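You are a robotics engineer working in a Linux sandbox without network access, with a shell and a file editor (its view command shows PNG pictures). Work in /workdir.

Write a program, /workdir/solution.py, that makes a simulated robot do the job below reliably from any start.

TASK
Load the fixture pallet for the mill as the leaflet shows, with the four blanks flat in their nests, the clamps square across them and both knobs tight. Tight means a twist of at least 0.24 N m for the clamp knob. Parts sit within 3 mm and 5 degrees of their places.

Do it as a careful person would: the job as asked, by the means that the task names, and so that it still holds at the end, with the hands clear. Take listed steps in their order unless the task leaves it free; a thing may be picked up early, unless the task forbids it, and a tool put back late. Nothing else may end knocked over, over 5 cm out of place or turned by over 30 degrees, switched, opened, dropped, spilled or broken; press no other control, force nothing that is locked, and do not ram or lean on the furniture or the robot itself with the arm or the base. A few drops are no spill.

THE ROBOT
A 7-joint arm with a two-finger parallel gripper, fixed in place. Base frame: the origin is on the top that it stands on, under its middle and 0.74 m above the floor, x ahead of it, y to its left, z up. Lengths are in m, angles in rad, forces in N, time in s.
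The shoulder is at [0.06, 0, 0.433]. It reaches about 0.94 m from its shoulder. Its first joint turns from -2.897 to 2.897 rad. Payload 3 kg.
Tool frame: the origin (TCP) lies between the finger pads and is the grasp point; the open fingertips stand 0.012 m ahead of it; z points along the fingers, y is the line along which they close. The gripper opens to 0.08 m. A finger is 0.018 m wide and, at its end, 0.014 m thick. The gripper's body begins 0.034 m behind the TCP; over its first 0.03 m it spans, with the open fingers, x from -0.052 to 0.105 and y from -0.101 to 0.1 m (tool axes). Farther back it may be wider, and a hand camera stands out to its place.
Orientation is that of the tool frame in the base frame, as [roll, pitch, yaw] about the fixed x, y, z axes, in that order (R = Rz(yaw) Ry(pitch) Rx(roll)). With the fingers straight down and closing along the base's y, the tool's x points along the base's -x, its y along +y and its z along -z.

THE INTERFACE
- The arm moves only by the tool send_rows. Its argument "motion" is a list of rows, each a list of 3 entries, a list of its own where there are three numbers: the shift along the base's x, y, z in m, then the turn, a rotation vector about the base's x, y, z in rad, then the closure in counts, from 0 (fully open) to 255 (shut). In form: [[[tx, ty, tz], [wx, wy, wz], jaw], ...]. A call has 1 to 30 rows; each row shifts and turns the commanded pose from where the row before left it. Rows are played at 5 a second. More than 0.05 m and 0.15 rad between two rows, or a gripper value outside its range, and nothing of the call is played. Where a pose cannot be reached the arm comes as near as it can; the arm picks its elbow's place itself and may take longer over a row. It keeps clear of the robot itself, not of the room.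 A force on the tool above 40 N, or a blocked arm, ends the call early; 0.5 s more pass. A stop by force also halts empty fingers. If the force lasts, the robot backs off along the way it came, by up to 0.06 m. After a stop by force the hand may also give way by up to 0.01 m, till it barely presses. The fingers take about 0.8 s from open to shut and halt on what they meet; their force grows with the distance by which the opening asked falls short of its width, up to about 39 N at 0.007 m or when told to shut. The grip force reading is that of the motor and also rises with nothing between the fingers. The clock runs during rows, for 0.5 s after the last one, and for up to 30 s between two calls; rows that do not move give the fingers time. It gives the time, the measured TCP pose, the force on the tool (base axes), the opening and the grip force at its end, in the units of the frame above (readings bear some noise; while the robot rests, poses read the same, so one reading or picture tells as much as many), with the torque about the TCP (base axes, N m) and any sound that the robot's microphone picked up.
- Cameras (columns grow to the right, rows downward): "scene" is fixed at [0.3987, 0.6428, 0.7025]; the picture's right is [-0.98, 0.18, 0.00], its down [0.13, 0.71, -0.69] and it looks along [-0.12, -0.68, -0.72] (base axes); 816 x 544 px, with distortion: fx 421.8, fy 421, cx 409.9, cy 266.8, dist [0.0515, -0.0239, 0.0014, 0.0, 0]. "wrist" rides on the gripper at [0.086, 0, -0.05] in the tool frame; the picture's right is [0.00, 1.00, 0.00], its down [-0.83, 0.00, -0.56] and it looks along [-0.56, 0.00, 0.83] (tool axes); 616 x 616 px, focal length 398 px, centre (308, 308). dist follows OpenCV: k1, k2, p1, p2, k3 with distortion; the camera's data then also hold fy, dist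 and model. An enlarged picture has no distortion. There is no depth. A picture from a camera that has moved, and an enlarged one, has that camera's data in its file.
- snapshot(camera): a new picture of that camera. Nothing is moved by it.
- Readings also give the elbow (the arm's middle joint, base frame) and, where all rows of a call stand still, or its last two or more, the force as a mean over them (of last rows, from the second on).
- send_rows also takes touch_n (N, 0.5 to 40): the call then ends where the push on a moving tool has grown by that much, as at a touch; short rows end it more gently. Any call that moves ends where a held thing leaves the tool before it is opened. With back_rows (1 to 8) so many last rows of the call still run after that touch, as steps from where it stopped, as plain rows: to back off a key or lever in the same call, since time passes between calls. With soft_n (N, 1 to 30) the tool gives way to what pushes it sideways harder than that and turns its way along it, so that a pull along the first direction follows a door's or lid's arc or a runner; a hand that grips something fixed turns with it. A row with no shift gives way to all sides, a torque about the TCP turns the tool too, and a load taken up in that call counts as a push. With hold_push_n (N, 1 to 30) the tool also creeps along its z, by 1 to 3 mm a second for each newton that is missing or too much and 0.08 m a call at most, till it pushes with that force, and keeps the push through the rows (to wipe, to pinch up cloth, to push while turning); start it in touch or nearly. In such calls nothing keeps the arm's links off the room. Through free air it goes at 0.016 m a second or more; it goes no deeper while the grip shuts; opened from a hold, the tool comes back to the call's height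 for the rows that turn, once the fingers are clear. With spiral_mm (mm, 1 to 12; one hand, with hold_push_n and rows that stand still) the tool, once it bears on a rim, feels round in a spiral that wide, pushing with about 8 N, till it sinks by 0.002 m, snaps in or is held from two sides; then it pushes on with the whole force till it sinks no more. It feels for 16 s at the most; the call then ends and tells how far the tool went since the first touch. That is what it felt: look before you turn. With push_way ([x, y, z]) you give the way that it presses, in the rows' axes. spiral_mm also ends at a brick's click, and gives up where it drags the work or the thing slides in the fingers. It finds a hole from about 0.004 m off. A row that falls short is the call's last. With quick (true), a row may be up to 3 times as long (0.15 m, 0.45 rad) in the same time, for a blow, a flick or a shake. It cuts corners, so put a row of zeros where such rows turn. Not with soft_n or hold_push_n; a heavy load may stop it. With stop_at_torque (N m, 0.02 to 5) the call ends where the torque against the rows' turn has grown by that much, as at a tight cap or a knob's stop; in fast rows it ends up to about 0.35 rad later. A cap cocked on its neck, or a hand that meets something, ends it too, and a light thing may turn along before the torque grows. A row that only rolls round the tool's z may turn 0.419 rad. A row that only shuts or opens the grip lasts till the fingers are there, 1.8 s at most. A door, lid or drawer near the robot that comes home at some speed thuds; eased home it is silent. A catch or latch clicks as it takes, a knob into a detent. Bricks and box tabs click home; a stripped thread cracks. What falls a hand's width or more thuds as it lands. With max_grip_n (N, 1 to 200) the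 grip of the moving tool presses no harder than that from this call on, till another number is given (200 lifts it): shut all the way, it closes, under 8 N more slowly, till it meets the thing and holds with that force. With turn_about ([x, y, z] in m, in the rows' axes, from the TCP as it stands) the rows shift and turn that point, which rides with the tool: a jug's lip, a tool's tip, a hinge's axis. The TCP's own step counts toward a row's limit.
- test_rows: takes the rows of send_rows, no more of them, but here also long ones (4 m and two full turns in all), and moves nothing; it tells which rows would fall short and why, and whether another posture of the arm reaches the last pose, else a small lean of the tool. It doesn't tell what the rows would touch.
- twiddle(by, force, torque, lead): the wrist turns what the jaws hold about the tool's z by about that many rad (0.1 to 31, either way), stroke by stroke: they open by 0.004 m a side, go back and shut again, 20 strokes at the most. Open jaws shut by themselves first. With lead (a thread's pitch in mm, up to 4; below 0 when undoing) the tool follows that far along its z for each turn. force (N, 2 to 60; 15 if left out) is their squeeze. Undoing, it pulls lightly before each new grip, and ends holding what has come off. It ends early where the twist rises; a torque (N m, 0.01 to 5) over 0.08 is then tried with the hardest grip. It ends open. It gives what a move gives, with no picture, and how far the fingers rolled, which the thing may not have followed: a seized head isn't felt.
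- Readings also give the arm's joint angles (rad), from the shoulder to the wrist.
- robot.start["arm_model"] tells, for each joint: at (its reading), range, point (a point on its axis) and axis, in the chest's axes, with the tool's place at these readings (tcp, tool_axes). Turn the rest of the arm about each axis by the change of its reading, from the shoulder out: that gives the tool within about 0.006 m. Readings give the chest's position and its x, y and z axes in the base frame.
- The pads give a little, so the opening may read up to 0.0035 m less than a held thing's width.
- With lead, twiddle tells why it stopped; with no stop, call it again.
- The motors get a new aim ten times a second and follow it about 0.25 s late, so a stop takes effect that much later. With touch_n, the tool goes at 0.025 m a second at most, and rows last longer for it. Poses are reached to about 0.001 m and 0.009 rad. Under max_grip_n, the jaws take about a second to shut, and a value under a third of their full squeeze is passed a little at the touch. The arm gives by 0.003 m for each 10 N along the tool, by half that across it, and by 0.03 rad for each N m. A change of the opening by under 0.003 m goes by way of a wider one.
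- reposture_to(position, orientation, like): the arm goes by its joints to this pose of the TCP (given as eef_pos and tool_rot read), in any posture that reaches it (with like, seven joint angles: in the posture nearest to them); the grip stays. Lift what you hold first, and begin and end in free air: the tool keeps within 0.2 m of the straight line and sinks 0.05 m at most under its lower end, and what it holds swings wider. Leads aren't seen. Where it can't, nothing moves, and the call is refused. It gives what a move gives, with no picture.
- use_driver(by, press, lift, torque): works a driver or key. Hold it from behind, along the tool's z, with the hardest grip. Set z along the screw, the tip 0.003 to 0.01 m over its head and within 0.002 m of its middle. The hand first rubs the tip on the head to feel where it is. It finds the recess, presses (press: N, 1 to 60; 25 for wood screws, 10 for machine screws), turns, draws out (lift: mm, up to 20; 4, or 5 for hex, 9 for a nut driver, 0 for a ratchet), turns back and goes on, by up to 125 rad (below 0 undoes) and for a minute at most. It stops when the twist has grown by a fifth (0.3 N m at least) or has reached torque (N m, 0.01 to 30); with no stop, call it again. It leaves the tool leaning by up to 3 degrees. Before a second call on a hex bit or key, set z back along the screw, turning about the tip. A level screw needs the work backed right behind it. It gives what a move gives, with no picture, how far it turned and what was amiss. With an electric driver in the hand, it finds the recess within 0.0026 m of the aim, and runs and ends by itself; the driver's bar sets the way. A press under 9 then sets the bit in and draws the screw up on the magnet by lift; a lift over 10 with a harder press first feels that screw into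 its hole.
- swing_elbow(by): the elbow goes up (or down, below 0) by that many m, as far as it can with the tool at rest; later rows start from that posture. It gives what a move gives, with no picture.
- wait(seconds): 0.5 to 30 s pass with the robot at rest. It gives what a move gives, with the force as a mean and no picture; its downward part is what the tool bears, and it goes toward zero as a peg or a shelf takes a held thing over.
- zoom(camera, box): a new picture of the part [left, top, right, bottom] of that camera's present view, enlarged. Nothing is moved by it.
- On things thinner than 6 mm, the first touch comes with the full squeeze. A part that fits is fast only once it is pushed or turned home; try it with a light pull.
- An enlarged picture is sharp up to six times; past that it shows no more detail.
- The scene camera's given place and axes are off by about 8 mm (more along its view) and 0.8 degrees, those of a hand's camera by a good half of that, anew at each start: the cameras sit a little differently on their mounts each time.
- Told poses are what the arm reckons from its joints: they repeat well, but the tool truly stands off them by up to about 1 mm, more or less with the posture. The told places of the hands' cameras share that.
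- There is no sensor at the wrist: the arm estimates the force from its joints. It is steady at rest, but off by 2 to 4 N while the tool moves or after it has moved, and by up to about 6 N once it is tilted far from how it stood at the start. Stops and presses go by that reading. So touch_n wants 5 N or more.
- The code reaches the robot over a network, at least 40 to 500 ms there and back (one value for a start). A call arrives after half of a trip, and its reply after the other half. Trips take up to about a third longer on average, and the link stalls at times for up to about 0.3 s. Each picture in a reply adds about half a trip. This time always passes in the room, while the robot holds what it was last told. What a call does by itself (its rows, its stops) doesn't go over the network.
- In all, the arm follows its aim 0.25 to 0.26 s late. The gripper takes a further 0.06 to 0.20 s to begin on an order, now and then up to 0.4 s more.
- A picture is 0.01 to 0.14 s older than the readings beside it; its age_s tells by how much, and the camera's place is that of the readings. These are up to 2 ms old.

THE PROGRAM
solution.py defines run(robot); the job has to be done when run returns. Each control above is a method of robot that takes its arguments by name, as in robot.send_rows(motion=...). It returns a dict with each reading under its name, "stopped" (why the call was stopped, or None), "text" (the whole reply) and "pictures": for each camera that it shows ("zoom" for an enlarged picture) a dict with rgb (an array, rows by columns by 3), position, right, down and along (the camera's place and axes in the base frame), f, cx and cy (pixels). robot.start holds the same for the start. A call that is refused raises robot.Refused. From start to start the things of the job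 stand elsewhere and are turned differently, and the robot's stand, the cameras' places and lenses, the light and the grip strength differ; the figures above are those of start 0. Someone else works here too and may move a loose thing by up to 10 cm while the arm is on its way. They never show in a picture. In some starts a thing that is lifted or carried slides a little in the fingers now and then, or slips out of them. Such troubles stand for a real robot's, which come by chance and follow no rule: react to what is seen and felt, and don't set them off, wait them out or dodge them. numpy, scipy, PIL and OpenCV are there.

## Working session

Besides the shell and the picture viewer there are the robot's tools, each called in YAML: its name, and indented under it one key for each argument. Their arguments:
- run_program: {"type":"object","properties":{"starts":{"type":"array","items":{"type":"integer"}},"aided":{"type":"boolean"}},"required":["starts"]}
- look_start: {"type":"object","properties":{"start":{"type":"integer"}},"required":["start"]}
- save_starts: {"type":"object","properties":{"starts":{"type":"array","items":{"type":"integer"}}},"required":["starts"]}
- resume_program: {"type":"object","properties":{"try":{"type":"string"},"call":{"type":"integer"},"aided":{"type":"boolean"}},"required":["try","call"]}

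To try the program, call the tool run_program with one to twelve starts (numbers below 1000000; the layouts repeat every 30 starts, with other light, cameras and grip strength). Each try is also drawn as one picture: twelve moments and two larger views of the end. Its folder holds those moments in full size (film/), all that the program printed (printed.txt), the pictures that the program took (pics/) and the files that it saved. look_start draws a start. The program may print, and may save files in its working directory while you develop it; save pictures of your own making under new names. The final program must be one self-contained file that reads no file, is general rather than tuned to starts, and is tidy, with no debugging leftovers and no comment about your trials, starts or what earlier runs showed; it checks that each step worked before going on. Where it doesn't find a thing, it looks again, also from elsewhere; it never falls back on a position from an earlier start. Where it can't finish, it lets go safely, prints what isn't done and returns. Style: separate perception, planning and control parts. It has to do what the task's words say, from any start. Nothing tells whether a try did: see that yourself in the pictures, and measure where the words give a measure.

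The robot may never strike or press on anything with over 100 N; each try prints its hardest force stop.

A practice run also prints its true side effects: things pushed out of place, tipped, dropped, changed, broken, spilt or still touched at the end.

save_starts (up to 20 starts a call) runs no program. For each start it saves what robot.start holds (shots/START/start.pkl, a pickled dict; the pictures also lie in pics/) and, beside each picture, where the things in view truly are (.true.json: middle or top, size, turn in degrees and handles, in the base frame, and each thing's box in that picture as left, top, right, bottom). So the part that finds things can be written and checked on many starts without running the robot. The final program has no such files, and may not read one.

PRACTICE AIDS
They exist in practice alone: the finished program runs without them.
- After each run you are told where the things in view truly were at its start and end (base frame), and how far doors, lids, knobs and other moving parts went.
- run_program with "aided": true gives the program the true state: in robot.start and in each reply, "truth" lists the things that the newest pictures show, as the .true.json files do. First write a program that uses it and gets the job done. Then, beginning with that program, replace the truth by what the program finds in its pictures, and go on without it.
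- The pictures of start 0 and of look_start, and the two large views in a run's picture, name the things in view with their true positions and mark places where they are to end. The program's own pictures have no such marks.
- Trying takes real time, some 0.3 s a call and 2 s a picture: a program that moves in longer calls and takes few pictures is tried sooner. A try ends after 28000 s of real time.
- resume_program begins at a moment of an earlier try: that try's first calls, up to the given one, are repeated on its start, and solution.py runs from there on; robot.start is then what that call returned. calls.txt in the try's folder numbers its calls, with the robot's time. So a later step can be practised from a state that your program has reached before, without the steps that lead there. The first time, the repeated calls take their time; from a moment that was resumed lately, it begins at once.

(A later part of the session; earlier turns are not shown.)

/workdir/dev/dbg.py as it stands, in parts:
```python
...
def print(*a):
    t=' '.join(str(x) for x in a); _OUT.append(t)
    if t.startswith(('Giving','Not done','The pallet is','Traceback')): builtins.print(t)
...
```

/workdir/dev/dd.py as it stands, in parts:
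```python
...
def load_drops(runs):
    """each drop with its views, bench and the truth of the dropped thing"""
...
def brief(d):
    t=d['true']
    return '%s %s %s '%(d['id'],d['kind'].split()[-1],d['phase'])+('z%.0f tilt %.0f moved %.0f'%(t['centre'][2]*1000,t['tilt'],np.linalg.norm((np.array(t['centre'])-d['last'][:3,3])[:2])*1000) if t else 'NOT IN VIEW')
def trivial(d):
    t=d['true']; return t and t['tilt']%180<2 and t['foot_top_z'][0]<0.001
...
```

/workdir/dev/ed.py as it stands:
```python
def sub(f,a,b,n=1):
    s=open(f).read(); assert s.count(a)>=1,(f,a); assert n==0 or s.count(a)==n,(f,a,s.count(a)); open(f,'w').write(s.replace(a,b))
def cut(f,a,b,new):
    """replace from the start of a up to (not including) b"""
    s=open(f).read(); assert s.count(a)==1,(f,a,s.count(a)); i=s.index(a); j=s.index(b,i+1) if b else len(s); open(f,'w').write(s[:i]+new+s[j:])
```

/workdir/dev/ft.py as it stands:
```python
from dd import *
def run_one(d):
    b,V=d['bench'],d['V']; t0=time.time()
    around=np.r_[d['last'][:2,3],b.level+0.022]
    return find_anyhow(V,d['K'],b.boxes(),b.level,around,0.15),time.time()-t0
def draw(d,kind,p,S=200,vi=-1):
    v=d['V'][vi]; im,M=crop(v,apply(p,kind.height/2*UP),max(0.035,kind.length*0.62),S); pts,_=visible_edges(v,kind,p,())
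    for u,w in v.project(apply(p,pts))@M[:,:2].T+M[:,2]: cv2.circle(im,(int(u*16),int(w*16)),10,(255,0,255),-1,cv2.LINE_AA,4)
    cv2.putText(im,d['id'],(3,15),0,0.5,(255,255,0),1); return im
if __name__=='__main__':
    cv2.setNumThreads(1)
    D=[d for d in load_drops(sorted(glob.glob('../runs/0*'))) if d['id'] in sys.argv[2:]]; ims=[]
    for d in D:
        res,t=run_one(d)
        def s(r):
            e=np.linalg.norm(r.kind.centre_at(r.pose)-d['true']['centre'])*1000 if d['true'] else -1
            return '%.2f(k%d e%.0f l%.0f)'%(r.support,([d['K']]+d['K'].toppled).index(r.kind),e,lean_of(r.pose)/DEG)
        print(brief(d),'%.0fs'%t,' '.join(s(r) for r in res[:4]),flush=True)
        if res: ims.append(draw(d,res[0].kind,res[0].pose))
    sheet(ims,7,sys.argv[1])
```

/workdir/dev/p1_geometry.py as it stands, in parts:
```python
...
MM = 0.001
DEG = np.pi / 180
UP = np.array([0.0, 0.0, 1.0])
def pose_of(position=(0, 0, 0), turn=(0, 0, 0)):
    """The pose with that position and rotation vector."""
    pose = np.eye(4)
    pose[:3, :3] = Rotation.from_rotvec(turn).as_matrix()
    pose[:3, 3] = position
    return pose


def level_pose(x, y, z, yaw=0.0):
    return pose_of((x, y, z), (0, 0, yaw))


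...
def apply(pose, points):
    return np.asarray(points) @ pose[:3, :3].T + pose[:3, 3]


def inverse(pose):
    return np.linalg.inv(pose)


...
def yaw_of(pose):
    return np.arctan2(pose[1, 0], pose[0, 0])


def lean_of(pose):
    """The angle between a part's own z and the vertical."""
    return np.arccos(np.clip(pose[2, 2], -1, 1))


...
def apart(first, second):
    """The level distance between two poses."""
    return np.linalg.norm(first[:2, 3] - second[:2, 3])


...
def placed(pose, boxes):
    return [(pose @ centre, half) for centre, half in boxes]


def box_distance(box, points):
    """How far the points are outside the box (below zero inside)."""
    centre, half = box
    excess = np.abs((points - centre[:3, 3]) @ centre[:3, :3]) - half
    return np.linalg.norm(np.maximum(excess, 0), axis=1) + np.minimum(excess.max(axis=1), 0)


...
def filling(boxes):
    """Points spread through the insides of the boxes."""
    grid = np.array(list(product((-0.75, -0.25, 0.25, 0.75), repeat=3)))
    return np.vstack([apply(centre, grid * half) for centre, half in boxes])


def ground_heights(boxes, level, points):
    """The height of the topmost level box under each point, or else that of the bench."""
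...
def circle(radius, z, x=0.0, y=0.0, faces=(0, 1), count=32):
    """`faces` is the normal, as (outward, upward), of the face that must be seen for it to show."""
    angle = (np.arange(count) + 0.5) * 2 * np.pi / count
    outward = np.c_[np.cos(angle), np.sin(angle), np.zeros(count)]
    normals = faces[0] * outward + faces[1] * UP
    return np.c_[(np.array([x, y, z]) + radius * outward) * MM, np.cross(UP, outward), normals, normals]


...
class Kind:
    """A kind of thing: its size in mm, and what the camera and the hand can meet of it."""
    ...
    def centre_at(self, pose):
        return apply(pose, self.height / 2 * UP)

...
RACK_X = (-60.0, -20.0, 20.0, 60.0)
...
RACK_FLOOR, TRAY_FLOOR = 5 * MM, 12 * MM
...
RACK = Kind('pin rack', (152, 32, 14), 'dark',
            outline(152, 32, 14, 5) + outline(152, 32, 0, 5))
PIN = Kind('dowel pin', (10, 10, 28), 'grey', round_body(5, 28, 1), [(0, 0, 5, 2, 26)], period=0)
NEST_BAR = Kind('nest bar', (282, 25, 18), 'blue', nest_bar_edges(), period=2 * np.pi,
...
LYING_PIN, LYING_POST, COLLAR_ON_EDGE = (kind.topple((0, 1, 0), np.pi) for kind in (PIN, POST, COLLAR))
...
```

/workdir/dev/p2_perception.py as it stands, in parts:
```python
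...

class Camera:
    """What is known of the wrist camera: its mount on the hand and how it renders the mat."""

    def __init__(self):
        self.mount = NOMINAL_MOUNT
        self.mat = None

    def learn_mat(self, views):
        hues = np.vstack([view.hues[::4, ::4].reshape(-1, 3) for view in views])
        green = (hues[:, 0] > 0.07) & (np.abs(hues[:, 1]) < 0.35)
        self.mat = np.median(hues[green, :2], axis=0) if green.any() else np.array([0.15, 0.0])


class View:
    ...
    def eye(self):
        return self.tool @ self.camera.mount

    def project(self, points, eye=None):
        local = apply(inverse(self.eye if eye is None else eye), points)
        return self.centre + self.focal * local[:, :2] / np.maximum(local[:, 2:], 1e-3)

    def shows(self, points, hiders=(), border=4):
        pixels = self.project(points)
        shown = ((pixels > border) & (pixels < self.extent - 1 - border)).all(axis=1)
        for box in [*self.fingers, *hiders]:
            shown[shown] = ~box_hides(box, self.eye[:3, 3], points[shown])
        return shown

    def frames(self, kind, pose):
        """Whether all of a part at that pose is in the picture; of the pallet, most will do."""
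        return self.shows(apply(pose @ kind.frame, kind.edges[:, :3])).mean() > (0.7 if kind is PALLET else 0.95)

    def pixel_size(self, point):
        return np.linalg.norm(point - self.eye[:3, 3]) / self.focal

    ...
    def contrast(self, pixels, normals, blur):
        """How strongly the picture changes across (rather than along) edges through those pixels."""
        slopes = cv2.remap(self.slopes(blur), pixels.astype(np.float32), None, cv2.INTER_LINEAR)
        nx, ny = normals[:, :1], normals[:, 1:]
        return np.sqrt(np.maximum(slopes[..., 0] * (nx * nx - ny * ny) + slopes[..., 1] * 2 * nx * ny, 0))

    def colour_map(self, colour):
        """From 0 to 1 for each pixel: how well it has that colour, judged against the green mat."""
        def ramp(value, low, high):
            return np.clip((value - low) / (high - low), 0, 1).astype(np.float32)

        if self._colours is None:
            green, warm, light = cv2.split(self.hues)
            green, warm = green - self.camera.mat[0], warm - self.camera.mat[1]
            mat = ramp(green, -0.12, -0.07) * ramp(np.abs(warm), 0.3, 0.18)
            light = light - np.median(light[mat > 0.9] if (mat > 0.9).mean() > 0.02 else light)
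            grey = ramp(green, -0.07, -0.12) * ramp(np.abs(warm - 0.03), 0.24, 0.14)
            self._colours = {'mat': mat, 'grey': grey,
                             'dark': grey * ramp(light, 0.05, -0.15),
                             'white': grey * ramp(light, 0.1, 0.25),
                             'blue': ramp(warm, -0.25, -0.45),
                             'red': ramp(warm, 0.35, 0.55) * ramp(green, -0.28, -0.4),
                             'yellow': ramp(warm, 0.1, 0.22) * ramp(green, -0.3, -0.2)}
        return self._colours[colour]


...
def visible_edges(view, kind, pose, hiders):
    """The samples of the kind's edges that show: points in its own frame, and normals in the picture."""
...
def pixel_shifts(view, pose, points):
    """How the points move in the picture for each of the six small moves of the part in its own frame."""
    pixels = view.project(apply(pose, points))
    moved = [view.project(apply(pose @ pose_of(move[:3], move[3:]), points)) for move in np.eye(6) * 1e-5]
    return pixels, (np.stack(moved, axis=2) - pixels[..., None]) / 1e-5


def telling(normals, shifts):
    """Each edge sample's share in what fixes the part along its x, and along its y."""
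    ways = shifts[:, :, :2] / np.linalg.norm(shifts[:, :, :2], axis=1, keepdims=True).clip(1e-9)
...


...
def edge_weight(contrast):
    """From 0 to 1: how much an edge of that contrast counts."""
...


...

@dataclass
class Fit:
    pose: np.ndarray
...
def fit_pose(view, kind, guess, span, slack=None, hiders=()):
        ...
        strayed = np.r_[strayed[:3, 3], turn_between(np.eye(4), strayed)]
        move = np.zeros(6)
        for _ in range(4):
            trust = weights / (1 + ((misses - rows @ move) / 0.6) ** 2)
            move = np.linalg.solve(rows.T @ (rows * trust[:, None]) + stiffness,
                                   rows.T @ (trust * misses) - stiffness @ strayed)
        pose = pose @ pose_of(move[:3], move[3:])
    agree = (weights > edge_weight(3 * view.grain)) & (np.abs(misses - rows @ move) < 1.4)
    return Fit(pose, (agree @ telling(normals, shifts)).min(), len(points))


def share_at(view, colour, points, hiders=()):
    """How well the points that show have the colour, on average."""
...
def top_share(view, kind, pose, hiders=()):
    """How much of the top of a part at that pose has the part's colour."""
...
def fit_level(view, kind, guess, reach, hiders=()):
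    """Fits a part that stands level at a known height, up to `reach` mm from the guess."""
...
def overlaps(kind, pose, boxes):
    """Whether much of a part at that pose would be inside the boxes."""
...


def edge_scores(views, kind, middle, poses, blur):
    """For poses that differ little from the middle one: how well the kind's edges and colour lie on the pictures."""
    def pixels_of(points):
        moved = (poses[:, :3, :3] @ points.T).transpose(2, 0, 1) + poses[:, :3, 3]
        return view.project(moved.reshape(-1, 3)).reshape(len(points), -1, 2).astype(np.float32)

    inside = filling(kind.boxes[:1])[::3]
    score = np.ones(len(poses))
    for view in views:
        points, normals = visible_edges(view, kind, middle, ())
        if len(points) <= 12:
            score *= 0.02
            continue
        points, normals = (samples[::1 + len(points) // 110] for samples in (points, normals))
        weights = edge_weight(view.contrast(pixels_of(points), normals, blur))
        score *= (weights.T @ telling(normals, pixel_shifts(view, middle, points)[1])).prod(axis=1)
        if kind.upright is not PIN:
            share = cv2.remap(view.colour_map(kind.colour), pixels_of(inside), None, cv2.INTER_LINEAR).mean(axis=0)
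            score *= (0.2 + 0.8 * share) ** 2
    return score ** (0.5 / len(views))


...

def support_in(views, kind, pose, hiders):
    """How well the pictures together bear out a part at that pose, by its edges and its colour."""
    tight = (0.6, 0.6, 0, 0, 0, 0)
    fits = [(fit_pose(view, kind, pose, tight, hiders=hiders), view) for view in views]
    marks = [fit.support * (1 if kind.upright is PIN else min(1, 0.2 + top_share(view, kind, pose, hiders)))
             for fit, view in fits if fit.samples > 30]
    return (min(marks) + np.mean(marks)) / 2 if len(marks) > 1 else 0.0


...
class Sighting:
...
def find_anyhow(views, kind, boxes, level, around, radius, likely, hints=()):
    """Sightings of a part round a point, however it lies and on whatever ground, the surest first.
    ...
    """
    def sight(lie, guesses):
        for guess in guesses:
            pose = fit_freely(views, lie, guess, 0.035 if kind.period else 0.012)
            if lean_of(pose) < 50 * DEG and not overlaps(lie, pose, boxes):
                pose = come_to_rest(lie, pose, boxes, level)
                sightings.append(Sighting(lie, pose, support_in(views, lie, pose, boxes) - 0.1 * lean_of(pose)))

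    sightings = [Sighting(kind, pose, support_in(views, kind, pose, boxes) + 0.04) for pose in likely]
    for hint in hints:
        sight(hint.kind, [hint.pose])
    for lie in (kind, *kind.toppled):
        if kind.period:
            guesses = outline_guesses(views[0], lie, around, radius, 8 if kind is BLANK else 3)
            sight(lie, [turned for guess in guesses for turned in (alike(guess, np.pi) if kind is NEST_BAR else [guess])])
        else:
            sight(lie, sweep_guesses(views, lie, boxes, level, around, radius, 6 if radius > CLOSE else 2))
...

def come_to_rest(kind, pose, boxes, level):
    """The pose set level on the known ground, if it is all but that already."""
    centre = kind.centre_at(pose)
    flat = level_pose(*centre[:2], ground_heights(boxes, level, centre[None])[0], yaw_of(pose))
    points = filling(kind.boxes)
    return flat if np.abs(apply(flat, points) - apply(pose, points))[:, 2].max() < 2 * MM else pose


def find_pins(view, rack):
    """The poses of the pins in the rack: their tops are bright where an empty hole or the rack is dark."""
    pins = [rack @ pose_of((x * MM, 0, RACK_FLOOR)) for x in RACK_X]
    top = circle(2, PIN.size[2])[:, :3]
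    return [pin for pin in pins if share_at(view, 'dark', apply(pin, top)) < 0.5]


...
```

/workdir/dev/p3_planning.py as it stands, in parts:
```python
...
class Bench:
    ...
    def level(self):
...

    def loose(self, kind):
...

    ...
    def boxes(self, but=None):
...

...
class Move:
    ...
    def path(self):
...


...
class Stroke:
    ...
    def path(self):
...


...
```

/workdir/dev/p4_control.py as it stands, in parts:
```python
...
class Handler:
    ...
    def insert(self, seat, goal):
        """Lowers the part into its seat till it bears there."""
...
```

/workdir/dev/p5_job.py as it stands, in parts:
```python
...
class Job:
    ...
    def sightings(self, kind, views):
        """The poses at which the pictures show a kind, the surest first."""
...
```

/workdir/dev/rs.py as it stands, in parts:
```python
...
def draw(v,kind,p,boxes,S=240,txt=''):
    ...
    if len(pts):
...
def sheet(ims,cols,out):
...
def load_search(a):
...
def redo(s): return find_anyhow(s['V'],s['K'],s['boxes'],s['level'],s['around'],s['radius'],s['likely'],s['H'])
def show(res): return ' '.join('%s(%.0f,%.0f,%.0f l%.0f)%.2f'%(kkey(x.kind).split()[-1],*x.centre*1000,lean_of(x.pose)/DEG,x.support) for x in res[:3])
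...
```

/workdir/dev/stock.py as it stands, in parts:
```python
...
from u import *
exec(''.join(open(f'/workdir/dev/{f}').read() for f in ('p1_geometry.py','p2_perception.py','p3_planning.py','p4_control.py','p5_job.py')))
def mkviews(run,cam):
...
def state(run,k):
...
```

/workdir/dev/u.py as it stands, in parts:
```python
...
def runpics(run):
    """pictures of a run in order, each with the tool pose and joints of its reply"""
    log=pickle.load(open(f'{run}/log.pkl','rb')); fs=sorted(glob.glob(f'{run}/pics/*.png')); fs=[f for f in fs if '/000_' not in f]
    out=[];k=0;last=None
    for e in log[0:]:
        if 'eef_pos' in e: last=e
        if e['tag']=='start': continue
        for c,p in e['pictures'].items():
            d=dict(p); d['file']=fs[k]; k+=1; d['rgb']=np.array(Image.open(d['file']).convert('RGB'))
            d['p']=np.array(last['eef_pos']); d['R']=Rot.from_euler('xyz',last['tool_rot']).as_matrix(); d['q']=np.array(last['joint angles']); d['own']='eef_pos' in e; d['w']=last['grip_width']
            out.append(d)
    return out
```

View /tmp/m.png

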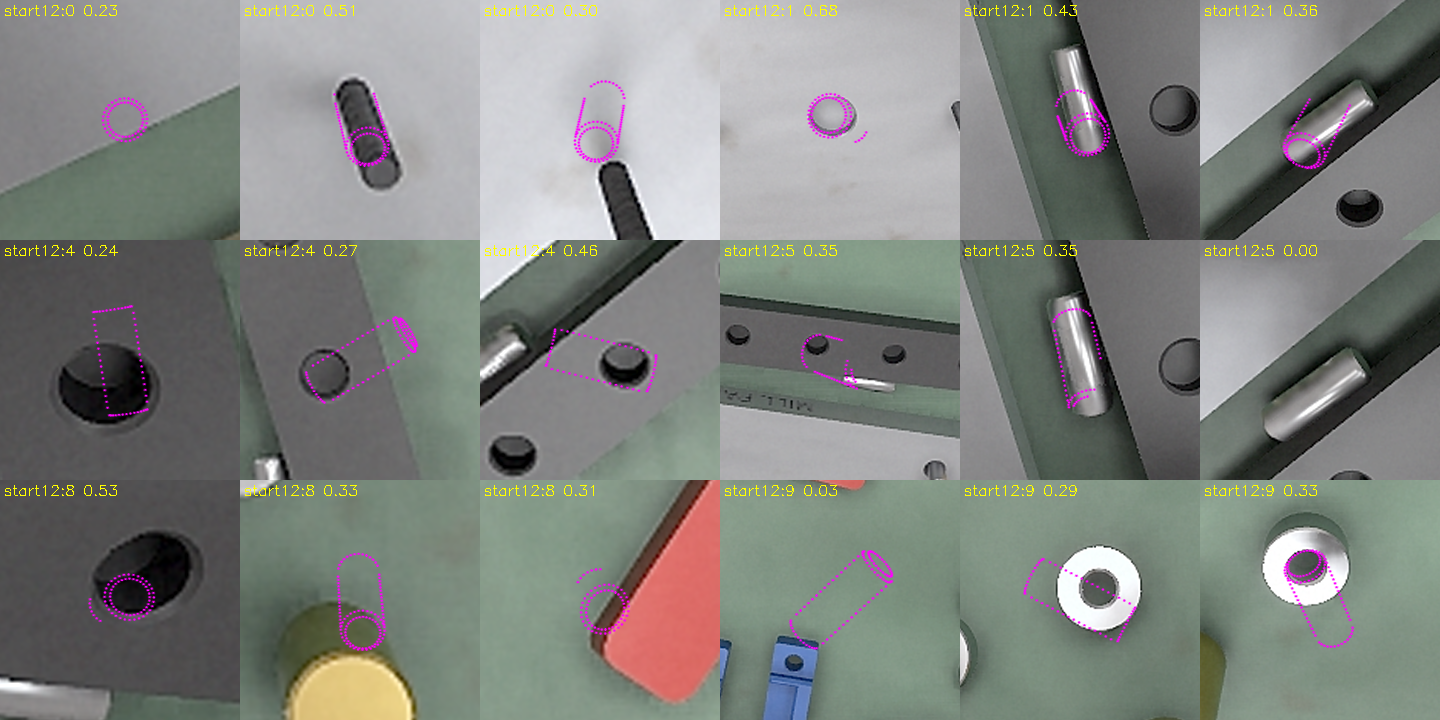

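```bash
cd /workdir/dev; python3 - <<'E'
s=open('u.py').read()
s=s.replace("    out=[];k=0;last=None\n","    out=[];k=len(fs)-sum(len(e['pictures']) for e in log if e['tag']!='start');last=None\n")
open('u.py','w').write(s)
E
python3 rs.py /tmp/m.png 021_start12:0 021_start12:1 021_start12:4 021_start12:5 021_start12:8 021_start12:9
```

```text
021_start12:0 7s pin#0(554,272,7 l8)0.54 pin#0(519,261,16 l5)0.30 pin#0(571,137,25 l0)0.30
021_start12:1 3s pin#0(553,273,6 l10)0.38
021_start12:4 8s pin#0(554,274,4 l12)0.47 pin(515,267,19 l0)0.34 pin(488,237,19 l0)0.31
021_start12:5 3s pin(554,281,-5 l30)0.40
021_start12:8 6s pin(374,201,7 l16)0.54 pin(412,172,7 l17)0.53 pin(310,37,28 l18)0.47
021_start12:9 2s pin(375,200,-4 l6)0.49
```

View /tmp/m.png

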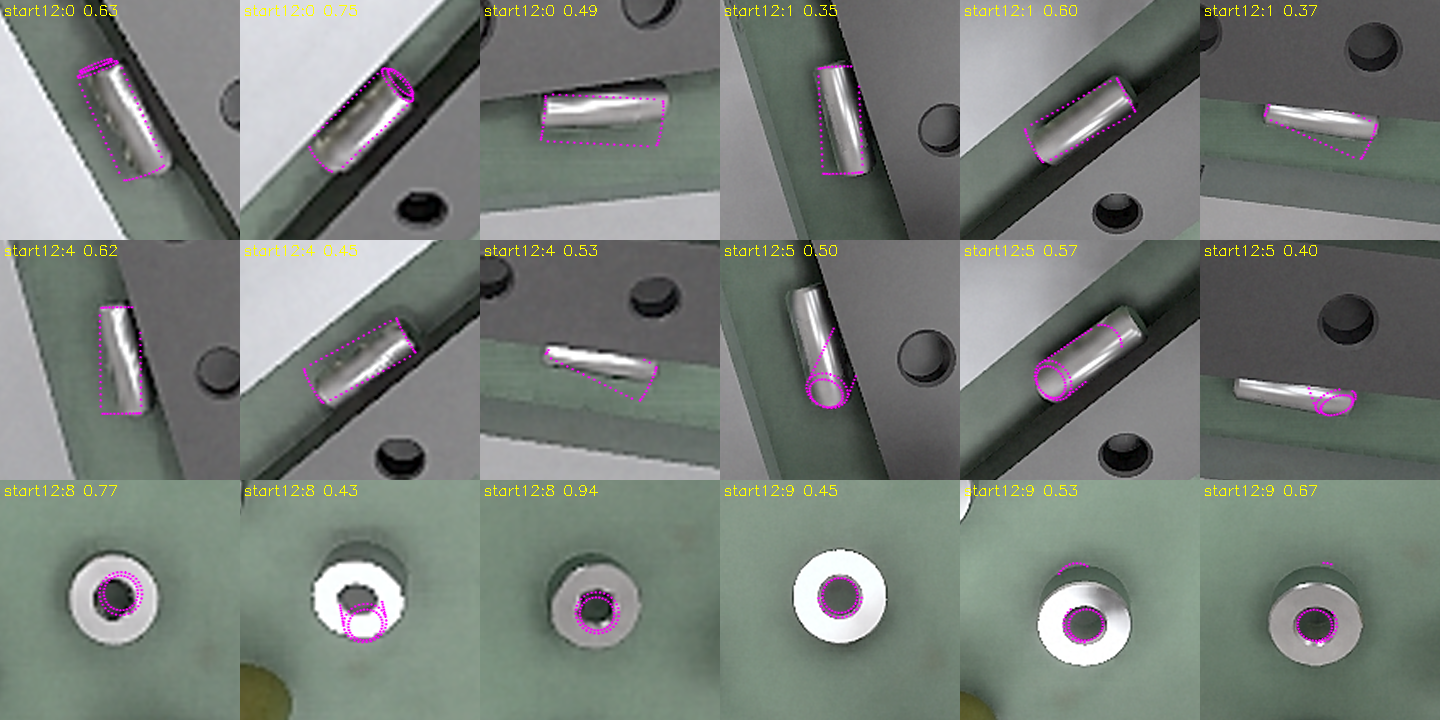

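```bash
cd /workdir/dev; cat ed.py; mkdir -p v5; cp p*.py v5/; python3 - <<'E'
from ed import *
f='p2_perception.py'
s=open(f).read()
a=s.index('def edge_scores('); b=s.index('def support_in(')
s=s[:a]+'''def edge_scores(views, kind, middle, poses, blur, hiders=()):
    """For poses that differ little from the middle one: how well the kind's edges and colour lie on the pictures."""
    def pixels_of(points):
        moved = (poses[:, :3, :3] @ points.T).transpose(2, 0, 1) + poses[:, :3, 3]
        return view.project(moved.reshape(-1, 3)).reshape(len(points), -1, 2).astype(np.float32)

    score = np.ones(len(poses))
    for view in views:
        points, normals = visible_edges(view, kind, middle, hiders)
        if len(points) <= 12:
            score *= 0.02
            continue
        points, normals = (samples[::1 + len(points) // 110] for samples in (points, normals))
        weights = edge_weight(view.contrast(pixels_of(points), normals, blur))
        score *= (weights.T @ telling(normals, pixel_shifts(view, middle, points)[1])).prod(axis=1)
        inside = pixels_of(filling(kind.boxes[:1])[::3])
        score *= (0.2 + 0.8 * cv2.remap(view.colour_map(kind.colour), inside, None, cv2.INTER_LINEAR).mean(axis=0)) ** 2
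    return score ** (0.5 / len(views))


def fit_jointly(views, kind, guess, hiders, free):
    """Fits a part to several pictures, by trying many poses ever closer round the best so far.

    If `free`, it may lean, and lie nearer or farther along the first picture's line of sight; else it stays level.
    """
    random = np.random.default_rng(0)
    centre = pose_of(kind.waist * UP)
    sight = apply(guess, kind.waist * UP) - views[0].eye[:3, 3]
    sight *= free * (0.035 if kind.period else 0.012) / np.linalg.norm(sight)
    roll = 0 if kind.rolls else 18 * DEG if kind.period else 10 * DEG
    spread = np.array([max(1.2 * MM, kind.length / 60), 1.2 * MM, free * 1.2 * MM, free * roll,
                       free * min(10 * DEG, 0.022 / kind.length), 3 * MM / kind.length if kind.period else 0])
    best = guess[None] @ centre
    for scale, blur, count in ((1, 2.0, 2500), (0.6, 2.0, 700), (0.4, 2.0, 500), (0.3, 1.0, 500),
                               (0.2, 1.0, 400), (0.12, 1.0, 300), (0.07, 1.0, 300))[::1 if free else 2]:
        count //= 1 if free else 3
        moves = random.normal(size=(count, 6)) * spread * np.r_[[scale ** 0.7] * 3, scale, scale, scale ** 0.7]
        steps = np.tile(np.eye(4), (count, 1, 1))
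        steps[:, :3, :3], steps[:, :3, 3] = Rotation.from_rotvec(moves[:, 3:]).as_matrix(), moves[:, :3]
        poses = best[random.integers(len(best), size=count)] @ steps
        poses[:, :3, 3] += np.outer(random.uniform(-1, 1, count), sight) * scale ** 4
        poses = np.concatenate([best, poses])
        score = edge_scores(views, kind, best[0] @ inverse(centre), poses @ inverse(centre), blur,
                            hiders if scale < 0.5 or not free else ())
        best = poses[np.argsort(0.1 * (1 - poses[:, 2, 2]) - score)[:count // 60]]
    return best[0] @ inverse(centre)


'''+s[b:]
s=s.replace("""    marks = [fit.support * (1 if kind.upright is PIN else min(1, 0.2 + top_share(view, kind, pose, hiders)))
             for fit, view in fits if fit.samples > 30]
""","""    marks = [fit.support * min(1, 0.2 + top_share(view, kind, pose, hiders)) for fit, view in fits if fit.samples > 30]
""")
s=s.replace("self._colours = {'mat': mat, 'grey': grey,","self._colours = {'mat': mat, 'grey': grey, 'shiny': 1 - 0.6 * mat,")
a=s.index("    def sight(lie, guesses):"); b=s.index("    sightings = [Sighting(kind, pose, support_in(views, kind, pose, boxes) + 0.04)")
s=s[:a]+'''    def sight(lie, guesses):
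        for guess in guesses:
            near = [box for box in boxes if box_distance(box, guess[None, :3, 3])[0] < lie.length / 2 + 0.03]
            pose = fit_jointly(views, lie, guess, near, free=True)
            for pose in (pose, fit_jointly(views, lie, laid_level(lie, guess if not kind.period else pose, near, level), near, free=False)):
                if can_lie(lie, pose, near, level):
                    doubt = 0.1 * lean_of(pose) + (0.05 if lean_of(pose) > 0.01 * DEG else 0)
                    sightings.append(Sighting(lie, pose, support_in(views, lie, pose, boxes) - doubt))

'''+s[b:]
a=s.index("def come_to_rest("); b=s.index("def find_pins(")
s=s[:a]+'''def laid_level(kind, pose, boxes, level):
    """The pose set level on the known ground."""
    centre = kind.centre_at(pose)
    return level_pose(*centre[:2], ground_heights(boxes, level, centre[None])[0], yaw_of(pose))


def can_lie(kind, pose, boxes, level):
    """Whether a part could be at that pose: not sunk into the bench or another thing, nor leaning steeply."""
    return (lean_of(pose) < 50 * DEG and apply(pose, filling(kind.boxes))[:, 2].min() > level - 1 * MM
            and not overlaps(kind, pose, boxes))


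'''+s[b:]
open(f,'w').write(s)
f='p1_geometry.py'
s=open(f).read()
s=s.replace("PIN = Kind('dowel pin', (10, 10, 28), 'grey',","PIN = Kind('dowel pin', (10, 10, 28), 'shiny',")
open(f,'w').write(s)
E
sed -i 's/0\.15),time/0.15,()),time/' ft.py
python3 rs.py /tmp/m.png 021_start12:0 021_start12:1 021_start12:4 021_start12:5 021_start12:8 021_start12:9
```

```text
def sub(f,a,b,n=1):
    s=open(f).read(); assert s.count(a)>=1,(f,a); assert n==0 or s.count(a)==n,(f,a,s.count(a)); open(f,'w').write(s.replace(a,b))
def cut(f,a,b,new):
    """replace from the start of a up to (not including) b"""
    s=open(f).read(); assert s.count(a)==1,(f,a,s.count(a)); i=s.index(a); j=s.index(b,i+1) if b else len(s); open(f,'w').write(s[:i]+new+s[j:])
021_start12:0 9s pin#0(484,226,19 l0)0.44 pin#0(552,275,5 l0)0.42 pin#0(628,189,25 l0)0.32
021_start12:1 4s pin#0(552,275,5 l0)0.40 pin#0(552,274,31 l12)-0.01
021_start12:4 8s pin#0(551,275,5 l0)0.59 pin(585,405,14 l0)0.35 pin#0(626,190,25 l0)0.34
021_start12:5 3s pin#0(552,275,5 l0)0.44 pin#0(550,270,34 l17)-0.01
021_start12:8 7s pin#0(341,87,17 l0)0.53 pin#0(317,37,17 l0)0.52 pin(370,196,24 l0)0.26
021_start12:9 4s pin#0(377,201,15 l0)0.18
```

View /tmp/m.png

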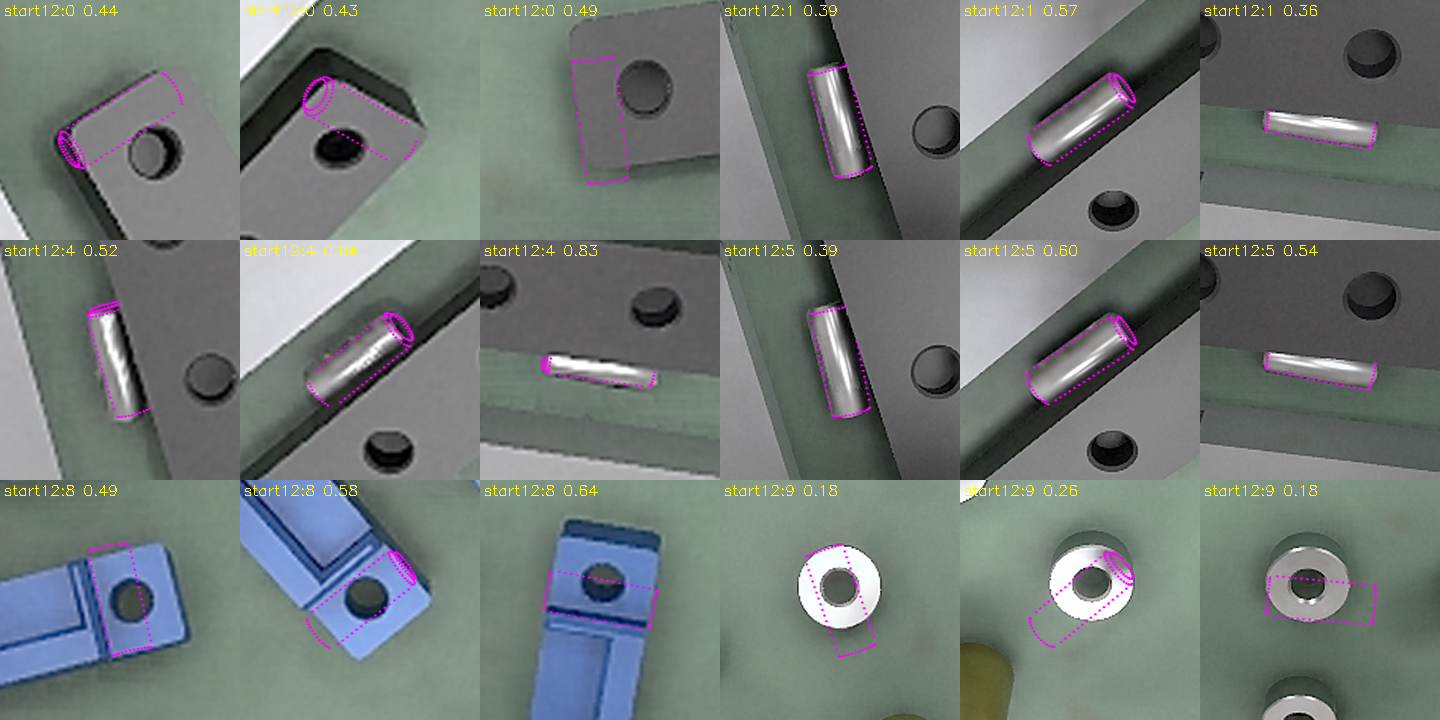

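```bash
cd /workdir/dev; cat > t1.py <<'E'
from dd import *
import rs
def sheen(view, kind, pose, hiders):
    axis = (pose @ kind.frame)[:3, 2]
    across = np.cross(axis, kind.centre_at(pose) - view.eye[:3, 3]); across/=np.linalg.norm(across)
    points = np.array([kind.centre_at(pose) + (a * axis + b * across) * MM for a in range(-10, 11, 2) for b in np.arange(-3.5, 3.6, 1)])
    points = points[view.shows(points, hiders)]
    if len(points)<15: return np.nan,np.nan
    pixels=view.project(points); along=view.project(points+0.1*MM*axis)-pixels; along/=np.linalg.norm(along,axis=1,keepdims=True)
    c=view.contrast(pixels[:,None],along[:,::-1]*(-1,1),1.0)[:,0]/view.pixel_size(points[0])*MM
    return np.median(c), edge_weight(c).mean()
def rep(tag,V,res,boxes,true):
    for r in res[:4]:
        e=np.linalg.norm(r.centre-true)*1000
        print(tag,'TRUE ' if e<4 else '     ',rs.show([r]),' '.join('%.2f/%.2f'%sheen(v,r.kind,r.pose,boxes) for v in V))
cv2.setNumThreads(1)
for d in load_drops(sorted(glob.glob('../runs/0*'))):
    if d['K'] is PIN and d['true']:
        b=d['bench']; res=find_anyhow(d['V'],PIN,b.boxes(),b.level,np.r_[d['last'][:2,3],b.level+0.022],0.15,()); print(brief(d)); rep(d['id'],d['V'],res,b.boxes(),np.array(d['true']['centre']))
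for i in (0,1,4,5,8):
    s=rs.load_search('021_start12:%d'%i); rep(str(i),s['V'],rs.redo(s),s['boxes'],np.array([.553,.274,.005]))
E
python3 t1.py
```

```text
017.10.0 pin entry z20 tilt 0 moved 0
017.10.0       pin#0(744,311,11 l4)0.44 0.02/0.34 0.01/0.24 0.02/0.42
017.10.0       pin#0(574,416,10 l7)0.44 0.01/0.20 0.00/0.23 0.01/0.20
017.10.0       pin(682,371,11 l21)0.40 0.06/0.52 0.03/0.50 nan/nan
017.10.0       pin#0(627,191,24 l0)0.28 0.01/0.19 0.00/0.12 0.00/0.12
017.10.1 pin travel z19 tilt 0 moved 42
017.10.1 TRUE  pin(501,305,19 l10)0.74 0.00/0.17 0.00/0.13 0.00/0.12
017.10.1       pin#0(627,191,24 l0)0.36 0.00/0.10 0.01/0.36 0.00/0.08
017.10.1       pin(587,401,13 l0)0.29 0.00/0.00 0.00/0.05 0.00/0.00
017.10.1       pin#0(516,341,18 l0)0.26 0.00/0.14 0.00/0.19 0.00/0.18
017.10.2 pin travel z19 tilt 0 moved 2
017.10.2       pin(502,310,20 l19)0.64 0.00/0.19 0.00/0.24 0.00/0.13
017.10.2       pin#0(596,439,12 l10)0.55 0.01/0.33 0.01/0.27 0.01/0.29
017.10.2       pin#0(573,416,4 l0)0.33 0.00/0.24 0.00/0.11 0.03/0.43
017.10.2       pin#0(537,376,18 l0)0.29 0.00/0.11 0.00/0.18 0.00/0.15
017.10.3 pin travel z34 tilt 0 moved 49
017.10.3 TRUE  pin(658,226,33 l0)0.82 0.00/0.21 0.02/0.40 0.06/0.48
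017.10.3       pin#0(760,251,4 l0)0.37 0.00/0.24 0.04/0.49 0.00/0.21
017.10.3       pin#0(719,166,24 l0)0.30 0.00/0.10 0.00/0.12 0.00/0.01
017.10.3       pin#0(607,285,24 l0)0.26 0.00/0.01 0.00/0.06 0.00/0.01
0       pin#0(484,226,19 l0)0.44 0.00/0.23 0.00/0.28 0.00/0.12
0 TRUE  pin#0(552,275,5 l0)0.42 0.19/0.86 0.15/0.78 0.23/0.87
0       pin#0(628,189,25 l0)0.32 nan/nan 0.00/0.30 0.00/0.13
0       pin(532,-9,20 l0)0.28 0.00/0.16 0.03/0.45 0.00/0.10
1 TRUE  pin#0(552,275,5 l0)0.40 0.39/0.88 0.25/0.88 0.29/0.87
1       pin#0(552,274,31 l12)-0.01 0.00/0.02 0.00/0.14 0.00/0.05
4 TRUE  pin#0(551,275,5 l0)0.59 0.28/0.89 0.23/0.88 0.25/0.88
4       pin(585,405,14 l0)0.35 0.01/0.32 0.03/0.45 0.00/0.17
4       pin#0(626,190,25 l0)0.34 0.00/0.10 0.08/0.64 0.00/0.08
4       pin(515,267,19 l0)0.34 0.02/0.40 0.00/0.02 0.00/0.03
5 TRUE  pin#0(552,275,5 l0)0.44 0.38/0.87 0.27/0.87 0.25/0.86
5       pin#0(550,270,34 l17)-0.01 0.00/0.01 0.00/0.09 0.00/0.05
8       pin#0(341,87,17 l0)0.53 0.00/0.29 0.00/0.22 0.09/0.57
8       pin#0(317,37,17 l0)0.52 0.08/0.54 0.11/0.66 0.03/0.43
8       pin(370,196,24 l0)0.26 0.00/0.34 0.00/0.20 0.03/0.42
8       pin(242,163,28 l0)0.24 0.00/0.14 0.00/0.01 0.04/0.47
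```

```bash
cd /workdir/dev; python3 - <<'E'
from ed import *
f='p2_perception.py'
cut(f,'def edge_scores(','def fit_jointly(','''def pixels_at(view, poses, points):
    """Where each of a part's points is in the picture, for each of its poses."""
    moved = (poses[:, :3, :3] @ points.T).transpose(2, 0, 1) + poses[:, :3, 3]
    return view.project(moved.reshape(-1, 3)).reshape(len(points), -1, 2).astype(np.float32)


def sheen(view, middle, poses, hiders):
    """For poses of a lying pin near the middle one: how well the streaks of light that run along it show."""
    points = np.array(list(product(range(-10, 11, 4), (-3, -1.5, 0, 1.5, 3), [5.5]))) * MM
    points = points[view.shows(apply(middle, points), hiders)]
    if len(points) < 6:
        return np.full(len(poses), 0.5)
    along = np.diff(view.project(apply(middle, [(-5 * MM, 0, 0), (5 * MM, 0, 0)])), axis=0)
    contrast = view.contrast(pixels_at(view, poses, points), along[:, ::-1] * (-1, 1) / np.linalg.norm(along), 1.0)
    return ramp(edge_weight(contrast).mean(axis=0), 0.35, 0.85)


def edge_scores(views, kind, middle, poses, blur, hiders=()):
    """For poses that differ little from the middle one: how well the kind's edges and colour lie on the pictures."""
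    score = np.ones(len(poses))
    for view in views:
        points, normals = visible_edges(view, kind, middle, hiders)
        if len(points) <= 12:
            score *= 0.02
            continue
        points, normals = (samples[::1 + len(points) // 110] for samples in (points, normals))
        weights = edge_weight(view.contrast(pixels_at(view, poses, points), normals, blur))
        score *= (weights.T @ telling(normals, pixel_shifts(view, middle, points)[1])).prod(axis=1)
        if kind is LYING_PIN:
            share = sheen(view, middle, poses, hiders)
        else:
            inside = pixels_at(view, poses, filling(kind.boxes[:1])[::3])
            share = cv2.remap(view.colour_map(kind.colour), inside, None, cv2.INTER_LINEAR).mean(axis=0)
        score *= (0.2 + 0.8 * share) ** 2
    return score ** (0.5 / len(views))


''')
sub(f,"""        def ramp(value, low, high):
            return np.clip((value - low) / (high - low), 0, 1).astype(np.float32)

""","")
sub(f,"class Camera:",'''def ramp(value, low, high):
    return np.clip((value - low) / (high - low), 0, 1).astype(np.float32)


class Camera:''')
sub(f,"'shiny': 1 - 0.6 * mat,","'steel': 1 - 0.2 * mat,")
sub('p1_geometry.py',"'shiny'","'steel'")
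sub(f,"""    marks = [fit.support * min(1, 0.2 + top_share(view, kind, pose, hiders)) for fit, view in fits if fit.samples > 30]
""","""    marks = [np.sqrt(fit.support) * sheen(view, pose, pose[None], hiders)[0] if kind is LYING_PIN
             else fit.support * min(1, 0.2 + top_share(view, kind, pose, hiders))
             for fit, view in fits if fit.samples > 30]
""")
E
python3 rs.py /tmp/m.png 021_start12:0 021_start12:1 021_start12:4 021_start12:5 021_start12:8 021_start12:9; python3 - <<'E'
import sys; sys.path.insert(0,'/workdir/dev')
from dd import *
print(' '.join(d['id'] for d in load_drops(sorted(glob.glob('/workdir/runs/0*'))) if d['true'] and not trivial(d)))
E
```

```text
021_start12:0 11s pin#0(552,275,5 l0)0.61 pin(488,237,28 l0)0.31 pin(532,-9,20 l0)0.28
021_start12:1 5s pin#0(552,275,5 l0)0.52 pin#0(547,265,28 l5)-0.06
021_start12:4 11s pin#0(551,277,5 l9)0.65 pin(515,267,19 l0)0.34 pin(488,237,19 l0)0.31
021_start12:5 5s pin#0(551,276,5 l0)0.55 pin#0(550,274,35 l1)-0.05
021_start12:8 10s pin(339,90,16 l10)0.46 pin(310,36,26 l19)0.41 pin(405,171,24 l0)0.35
021_start12:9 4s pin(374,198,24 l0)0.18
016.7.0 016.7.2 016.7.4 016.7.5 016.7.6 016.7.7 016.7.8 017.1.0 017.1.1 017.1.2 017.1.4 017.10.0 017.10.1 017.10.2 017.10.3 017.10.4 017.10.5 017.10.6 017.4.0 017.4.2 017.4.3 017.4.4 017.4.5 017.4.6 017.4.7 017.8.0 017.9.0 017.9.1 017.9.2 017.9.3 017.9.4
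```

```bash
cd /workdir/dev; python3 - <<'E'
from ed import *
f='p2_perception.py'
s=open(f).read()
a=s.index('def pixels_at('); b=s.index('def edge_scores(')
blk=s[a:b]; s=s[:a]+s[b:]
s=s.replace("@dataclass\nclass Fit:",blk+"@dataclass\nclass Fit:")
open(f,'w').write(s)
sub(f,"""    marks = [np.sqrt(fit.support) * sheen(view, pose, pose[None], hiders)[0] if kind is LYING_PIN
             else fit.support * min(1, 0.2 + top_share(view, kind, pose, hiders))
             for fit, view in fits if fit.samples > 30]
""","""    marks = [fit.support * min(1, 0.2 + top_share(view, kind, pose, hiders)) for fit, view in fits if fit.samples > 30]
""")
sub(f,"""    return Fit(pose, (agree @ telling(normals, shifts)).min(), len(points))
""","""    support = (agree @ telling(normals, shifts)).min()
    if kind is LYING_PIN:       # its flanks mirror the ground, so that its outline is faint
        support = support ** 0.4 * sheen(view, pose, pose[None], hiders)[0]
    return Fit(pose, support, len(points))
""")
E
python3 rs.py /tmp/m.png 021_start12:0 021_start12:1 021_start12:4 021_start12:5 > /tmp/a.txt & python3 ft.py /tmp/m2.png 016.7.0 016.7.2 016.7.4 017.1.0 017.1.1 017.10.1 017.10.2 017.10.3 017.10.4 017.10.5 017.10.6 017.4.0 017.4.2 017.4.3  2>&1 | cut -c1-170; wait; cat /tmp/a.txt
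```

```text
016.7.0 blank travel z18 tilt 0 moved 6 27s 0.82(k0 e1 l1) 0.41(k0 e65 l0) 0.40(k0 e65 l0) 0.39(k0 e127 l0)
016.7.2 blank travel z41 tilt 3 moved 60 17s 0.83(k0 e2 l3) 0.39(k0 e153 l0) 0.31(k0 e147 l0) 0.18(k0 e89 l0)
016.7.4 collar entry z47 tilt 10 moved 2 8s 0.24(k1 e149 l9) 0.23(k1 e146 l2) 0.22(k0 e128 l0) 0.21(k0 e152 l0)
017.1.0 clamp travel z46 tilt 5 moved 1 3s 0.88(k0 e1 l3) 0.11(k0 e35 l0) 0.10(k0 e38 l0) 0.04(k0 e32 l0)
017.1.1 collar entry z58 tilt 5 moved 0 8s 0.34(k1 e91 l0) 0.27(k0 e38 l0) 0.23(k0 e166 l0) 0.20(k1 e148 l0)
017.10.1 pin travel z19 tilt 0 moved 42 9s 0.74(k0 e2 l8) 0.33(k0 e157 l0) 0.28(k0 e120 l0) 0.25(k0 e42 l0)
017.10.2 pin travel z19 tilt 0 moved 2 9s 0.76(k0 e2 l11) 0.26(k0 e162 l6) 0.26(k0 e146 l21) 0.25(k0 e126 l0)
017.10.3 pin travel z34 tilt 0 moved 49 10s 0.82(k0 e1 l0) 0.26(k1 e94 l0) 0.21(k1 e124 l0) 0.17(k1 e98 l0)
017.10.4 bar travel z30 tilt 101 moved 81 24s 0.41(k2 e1 l15) 0.11(k3 e33 l0) 0.10(k1 e28 l0)
017.10.5 bar entry z29 tilt 0 moved 1 26s 0.85(k0 e1 l0) 0.20(k0 e80 l0) 0.19(k2 e166 l0)
017.10.6 post travel z32 tilt 90 moved 80 8s 0.61(k1 e1 l0) 0.07(k1 e230 l0) 0.05(k0 e78 l0) 0.04(k0 e153 l0)
017.4.0 bar entry z29 tilt 0 moved 1 28s 0.79(k0 e1 l0) 0.30(k2 e136 l5)
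017.4.2 blank travel z18 tilt 0 moved 82 12s 0.66(k0 e1 l2) 0.45(k0 e116 l0) 0.37(k0 e57 l0) 0.25(k0 e207 l0)
017.4.3 blank lift z18 tilt 0 moved 6 12s 0.65(k0 e1 l1) 0.40(k0 e118 l0) 0.37(k0 e65 l0) 0.36(k0 e65 l0)
021_start12:0 12s pin#0(552,275,5 l0)0.66 pin(488,237,28 l0)0.31 pin(532,-9,20 l0)0.28
021_start12:1 9s pin#0(552,275,5 l0)0.59 pin#0(547,265,28 l5)-0.06
021_start12:4 19s pin#0(551,277,5 l9)0.70 pin(515,267,19 l0)0.34 pin(488,237,19 l0)0.31
021_start12:5 11s pin#0(551,276,5 l0)0.58 pin#0(550,274,35 l1)-0.05
```

```bash
cd /workdir/dev; cat > t2.py <<'E'
from stock import *
cv2.setNumThreads(1)
def vals(v,rack):
    out=[]
    for x in RACK_X:
        pin=rack@pose_of((x*MM,0,RACK_FLOOR)); top=apply(pin,circle(2,28)[:,:3])
        out.append('%.1f,%.1f,%.2f'%(share_at(v,'dark',top),share_at(v,'mat',top),fit_level(v,PIN,pin,2,placed(rack,RACK.boxes)).support))
    return ' '.join(out)
for run in sorted(glob.glob('../runs/01[28]_*'))+['../runs/021_start12']:
    try: b,cam=state(run,3 if '021' in run else 0)
    except Exception as e: continue
    V=mkviews(run,cam); rack=b.loose(RACK)[0].pose
    S=[v for v in V[:12] if v.frames(RACK,rack)]
    if '021' in run:
        for v in S: print(run[8:],'empty',vals(v,rack))
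    else: print(run[8:],len(S),vals(S[-1],rack))
E
python3 t2.py
```

```text
012_start0 3 1.0,0.0,0.71 0.5,0.1,0.71 0.0,0.0,0.67 0.0,0.0,0.78
012_start1 4 0.1,0.0,0.75 0.0,0.0,0.63 0.0,0.0,0.65 0.0,0.0,0.00
012_start3 4 0.3,0.2,0.63 0.0,0.0,0.70 0.0,0.0,0.80 0.0,0.0,0.85
012_start4 3 0.3,0.2,0.75 0.0,0.1,0.78 0.0,0.0,0.82 0.0,0.1,0.93
012_start5 3 0.4,0.3,0.48 0.4,0.1,0.75 0.3,0.2,0.37 0.1,0.1,0.33
012_start6 3 0.6,0.3,0.75 0.0,0.1,0.77 0.0,0.0,0.79 0.0,0.0,0.83
018_start11 3 0.3,0.1,0.72 0.0,0.0,0.67 0.0,0.0,0.70 0.0,0.0,0.66
018_start12 4 0.3,0.1,0.76 0.0,0.0,0.70 0.0,0.0,0.67 0.0,0.0,0.69
018_start13 3 0.4,0.0,0.70 0.0,0.0,0.78 0.0,0.0,0.78 0.0,0.0,0.70
018_start14 3 0.5,0.1,0.68 0.0,0.1,0.67 0.0,0.0,0.85 0.0,0.0,0.91
018_start15 3 0.6,0.1,0.72 0.0,0.0,0.84 0.0,0.0,0.82 0.0,0.0,0.85
018_start16 3 0.0,0.0,0.79 0.0,0.0,0.78 0.0,0.0,0.76 0.0,0.0,0.71
021_start12 empty 0.7,0.0,0.53 0.4,0.0,0.33 0.2,0.0,0.23 0.5,0.0,0.18
021_start12 empty 0.8,0.2,0.27 0.7,0.3,0.21 0.7,0.3,0.17 0.0,1.0,0.21
021_start12 empty 1.0,0.0,0.63 1.0,0.0,0.52 1.0,0.0,0.64 1.0,0.0,0.17
021_start12 empty 1.0,0.0,0.17 1.0,0.0,0.60 1.0,0.0,0.33 1.0,0.0,0.19
021_start12 empty 1.0,0.0,0.23 0.9,0.1,0.24 0.8,0.2,0.16 0.0,1.0,0.11
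021_start12 empty 1.0,0.0,0.27 1.0,0.0,0.19 1.0,0.0,0.18 1.0,0.0,0.26
021_start12 empty 1.0,0.0,0.63 1.0,0.0,0.71 1.0,0.0,0.23 1.0,0.0,0.23
021_start12 empty 1.0,0.0,0.21 0.6,0.0,0.18 1.0,0.0,0.06 0.0,1.0,0.10
021_start12 empty 1.0,0.0,0.13 1.0,0.0,0.16 1.0,0.0,0.19 0.6,0.4,0.26
```

```bash
cd /workdir/dev; cat > t2.py <<'E'
from stock import *
cv2.setNumThreads(1)
def vals(S,rack):
    return ' '.join('%.2f'%support_in(S,PIN,rack@pose_of((x*MM,0,RACK_FLOOR)),placed(rack,RACK.boxes)) for x in RACK_X)
for run in sorted(glob.glob('../runs/01[28]_*'))+['../runs/021_start12']:
    try: b,cam=state(run,3 if '021' in run else 0)
    except Exception as e: continue
    V=mkviews(run,cam); rack=b.loose(RACK)[0].pose
    if '021' in run:
        for i in (0,3,6,13): print(run[8:],'empty',vals(V[i:i+3],rack))
    else:
        S=[v for v in V[:4]+V[9:11] if v.frames(RACK,rack)]; print(run[8:],len(S),vals(S,rack),'|',vals(V[:11],rack))
E
python3 t2.py
```

```text
012_start0 2 0.88 0.81 0.85 0.85 | 0.71 0.73 0.73 0.71
012_start1 2 0.89 0.78 0.81 0.83 | 0.63 0.75 0.75 0.69
012_start3 3 0.82 0.84 0.82 0.37 | 0.64 0.78 0.80 0.39
012_start4 2 0.87 0.79 0.78 0.83 | 0.63 0.71 0.69 0.71
012_start5 2 0.01 0.08 0.07 0.07 | 0.01 0.04 0.04 0.05
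012_start6 2 0.84 0.84 0.79 0.78 | 0.75 0.79 0.73 0.73
018_start11 2 0.85 0.89 0.81 0.82 | 0.66 0.80 0.74 0.73
018_start12 3 0.80 0.85 0.82 0.81 | 0.73 0.74 0.73 0.73
018_start13 2 0.79 0.82 0.85 0.85 | 0.74 0.75 0.78 0.70
018_start14 2 0.88 0.85 0.82 0.82 | 0.72 0.77 0.78 0.73
018_start15 2 0.82 0.84 0.81 0.81 | 0.75 0.77 0.81 0.69
018_start16 2 0.84 0.79 0.82 0.81 | 0.61 0.69 0.70 0.68
021_start12 empty 0.23 0.21 0.16 0.18
021_start12 empty 0.11 0.20 0.10 0.10
021_start12 empty 0.18 0.17 0.07 0.08
021_start12 empty 0.27 0.30 0.21 0.18
```

```bash
cd /workdir/dev; cat > t2.py <<'E'
from stock import *
import rs
cv2.setNumThreads(1)
ims=[]
def vals(S,rack):
    H=placed(rack,RACK.boxes); out=[]
    for x in RACK_X:
        p0=rack@pose_of((x*MM,0,RACK_FLOOR)); p=fit_jointly(S,PIN,p0,H,False); out.append('%.2f(%.1f)'%(support_in(S,PIN,p,H),apart(p,p0)*1000))
    return ' '.join(out)
for run in ['../runs/012_start3','../runs/012_start5','../runs/012_start0','../runs/021_start12']:
    b,cam=state(run,3 if '021' in run else 0)
    V=mkviews(run,cam); rack=b.loose(RACK)[0].pose
    if '021' in run:
        for i in (0,3,6,13): print(run[8:],'empty',vals(V[i:i+3],rack))
    else:
        S=[v for v in V[:4]+V[9:11] if v.frames(RACK,rack)]; print(run[8:],len(S),vals(S,rack))
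        if 'start0' not in run: ims+=[rs.draw(v,RACK,rack,(),300) for v in S]
rs.sheet(ims,5,'/tmp/m.png')
E
python3 t2.py
```

```text
012_start3 3 0.83(1.0) 0.83(0.6) 0.81(1.9) 0.37(0.8)
012_start5 2 0.83(5.0) 0.82(5.0) 0.85(5.0) 0.78(5.2)
012_start0 2 0.88(0.2) 0.82(1.3) 0.85(1.4) 0.86(0.8)
021_start12 empty 0.22(2.3) 0.24(3.8) 0.25(4.3) 0.28(6.3)
021_start12 empty 0.13(2.0) 0.17(2.0) 0.19(5.1) 0.09(0.9)
021_start12 empty 0.22(1.5) 0.18(2.1) 0.16(6.2) 0.17(2.2)
021_start12 empty 0.27(1.4) 0.33(0.4) 0.23(0.6) 0.19(2.6)
```

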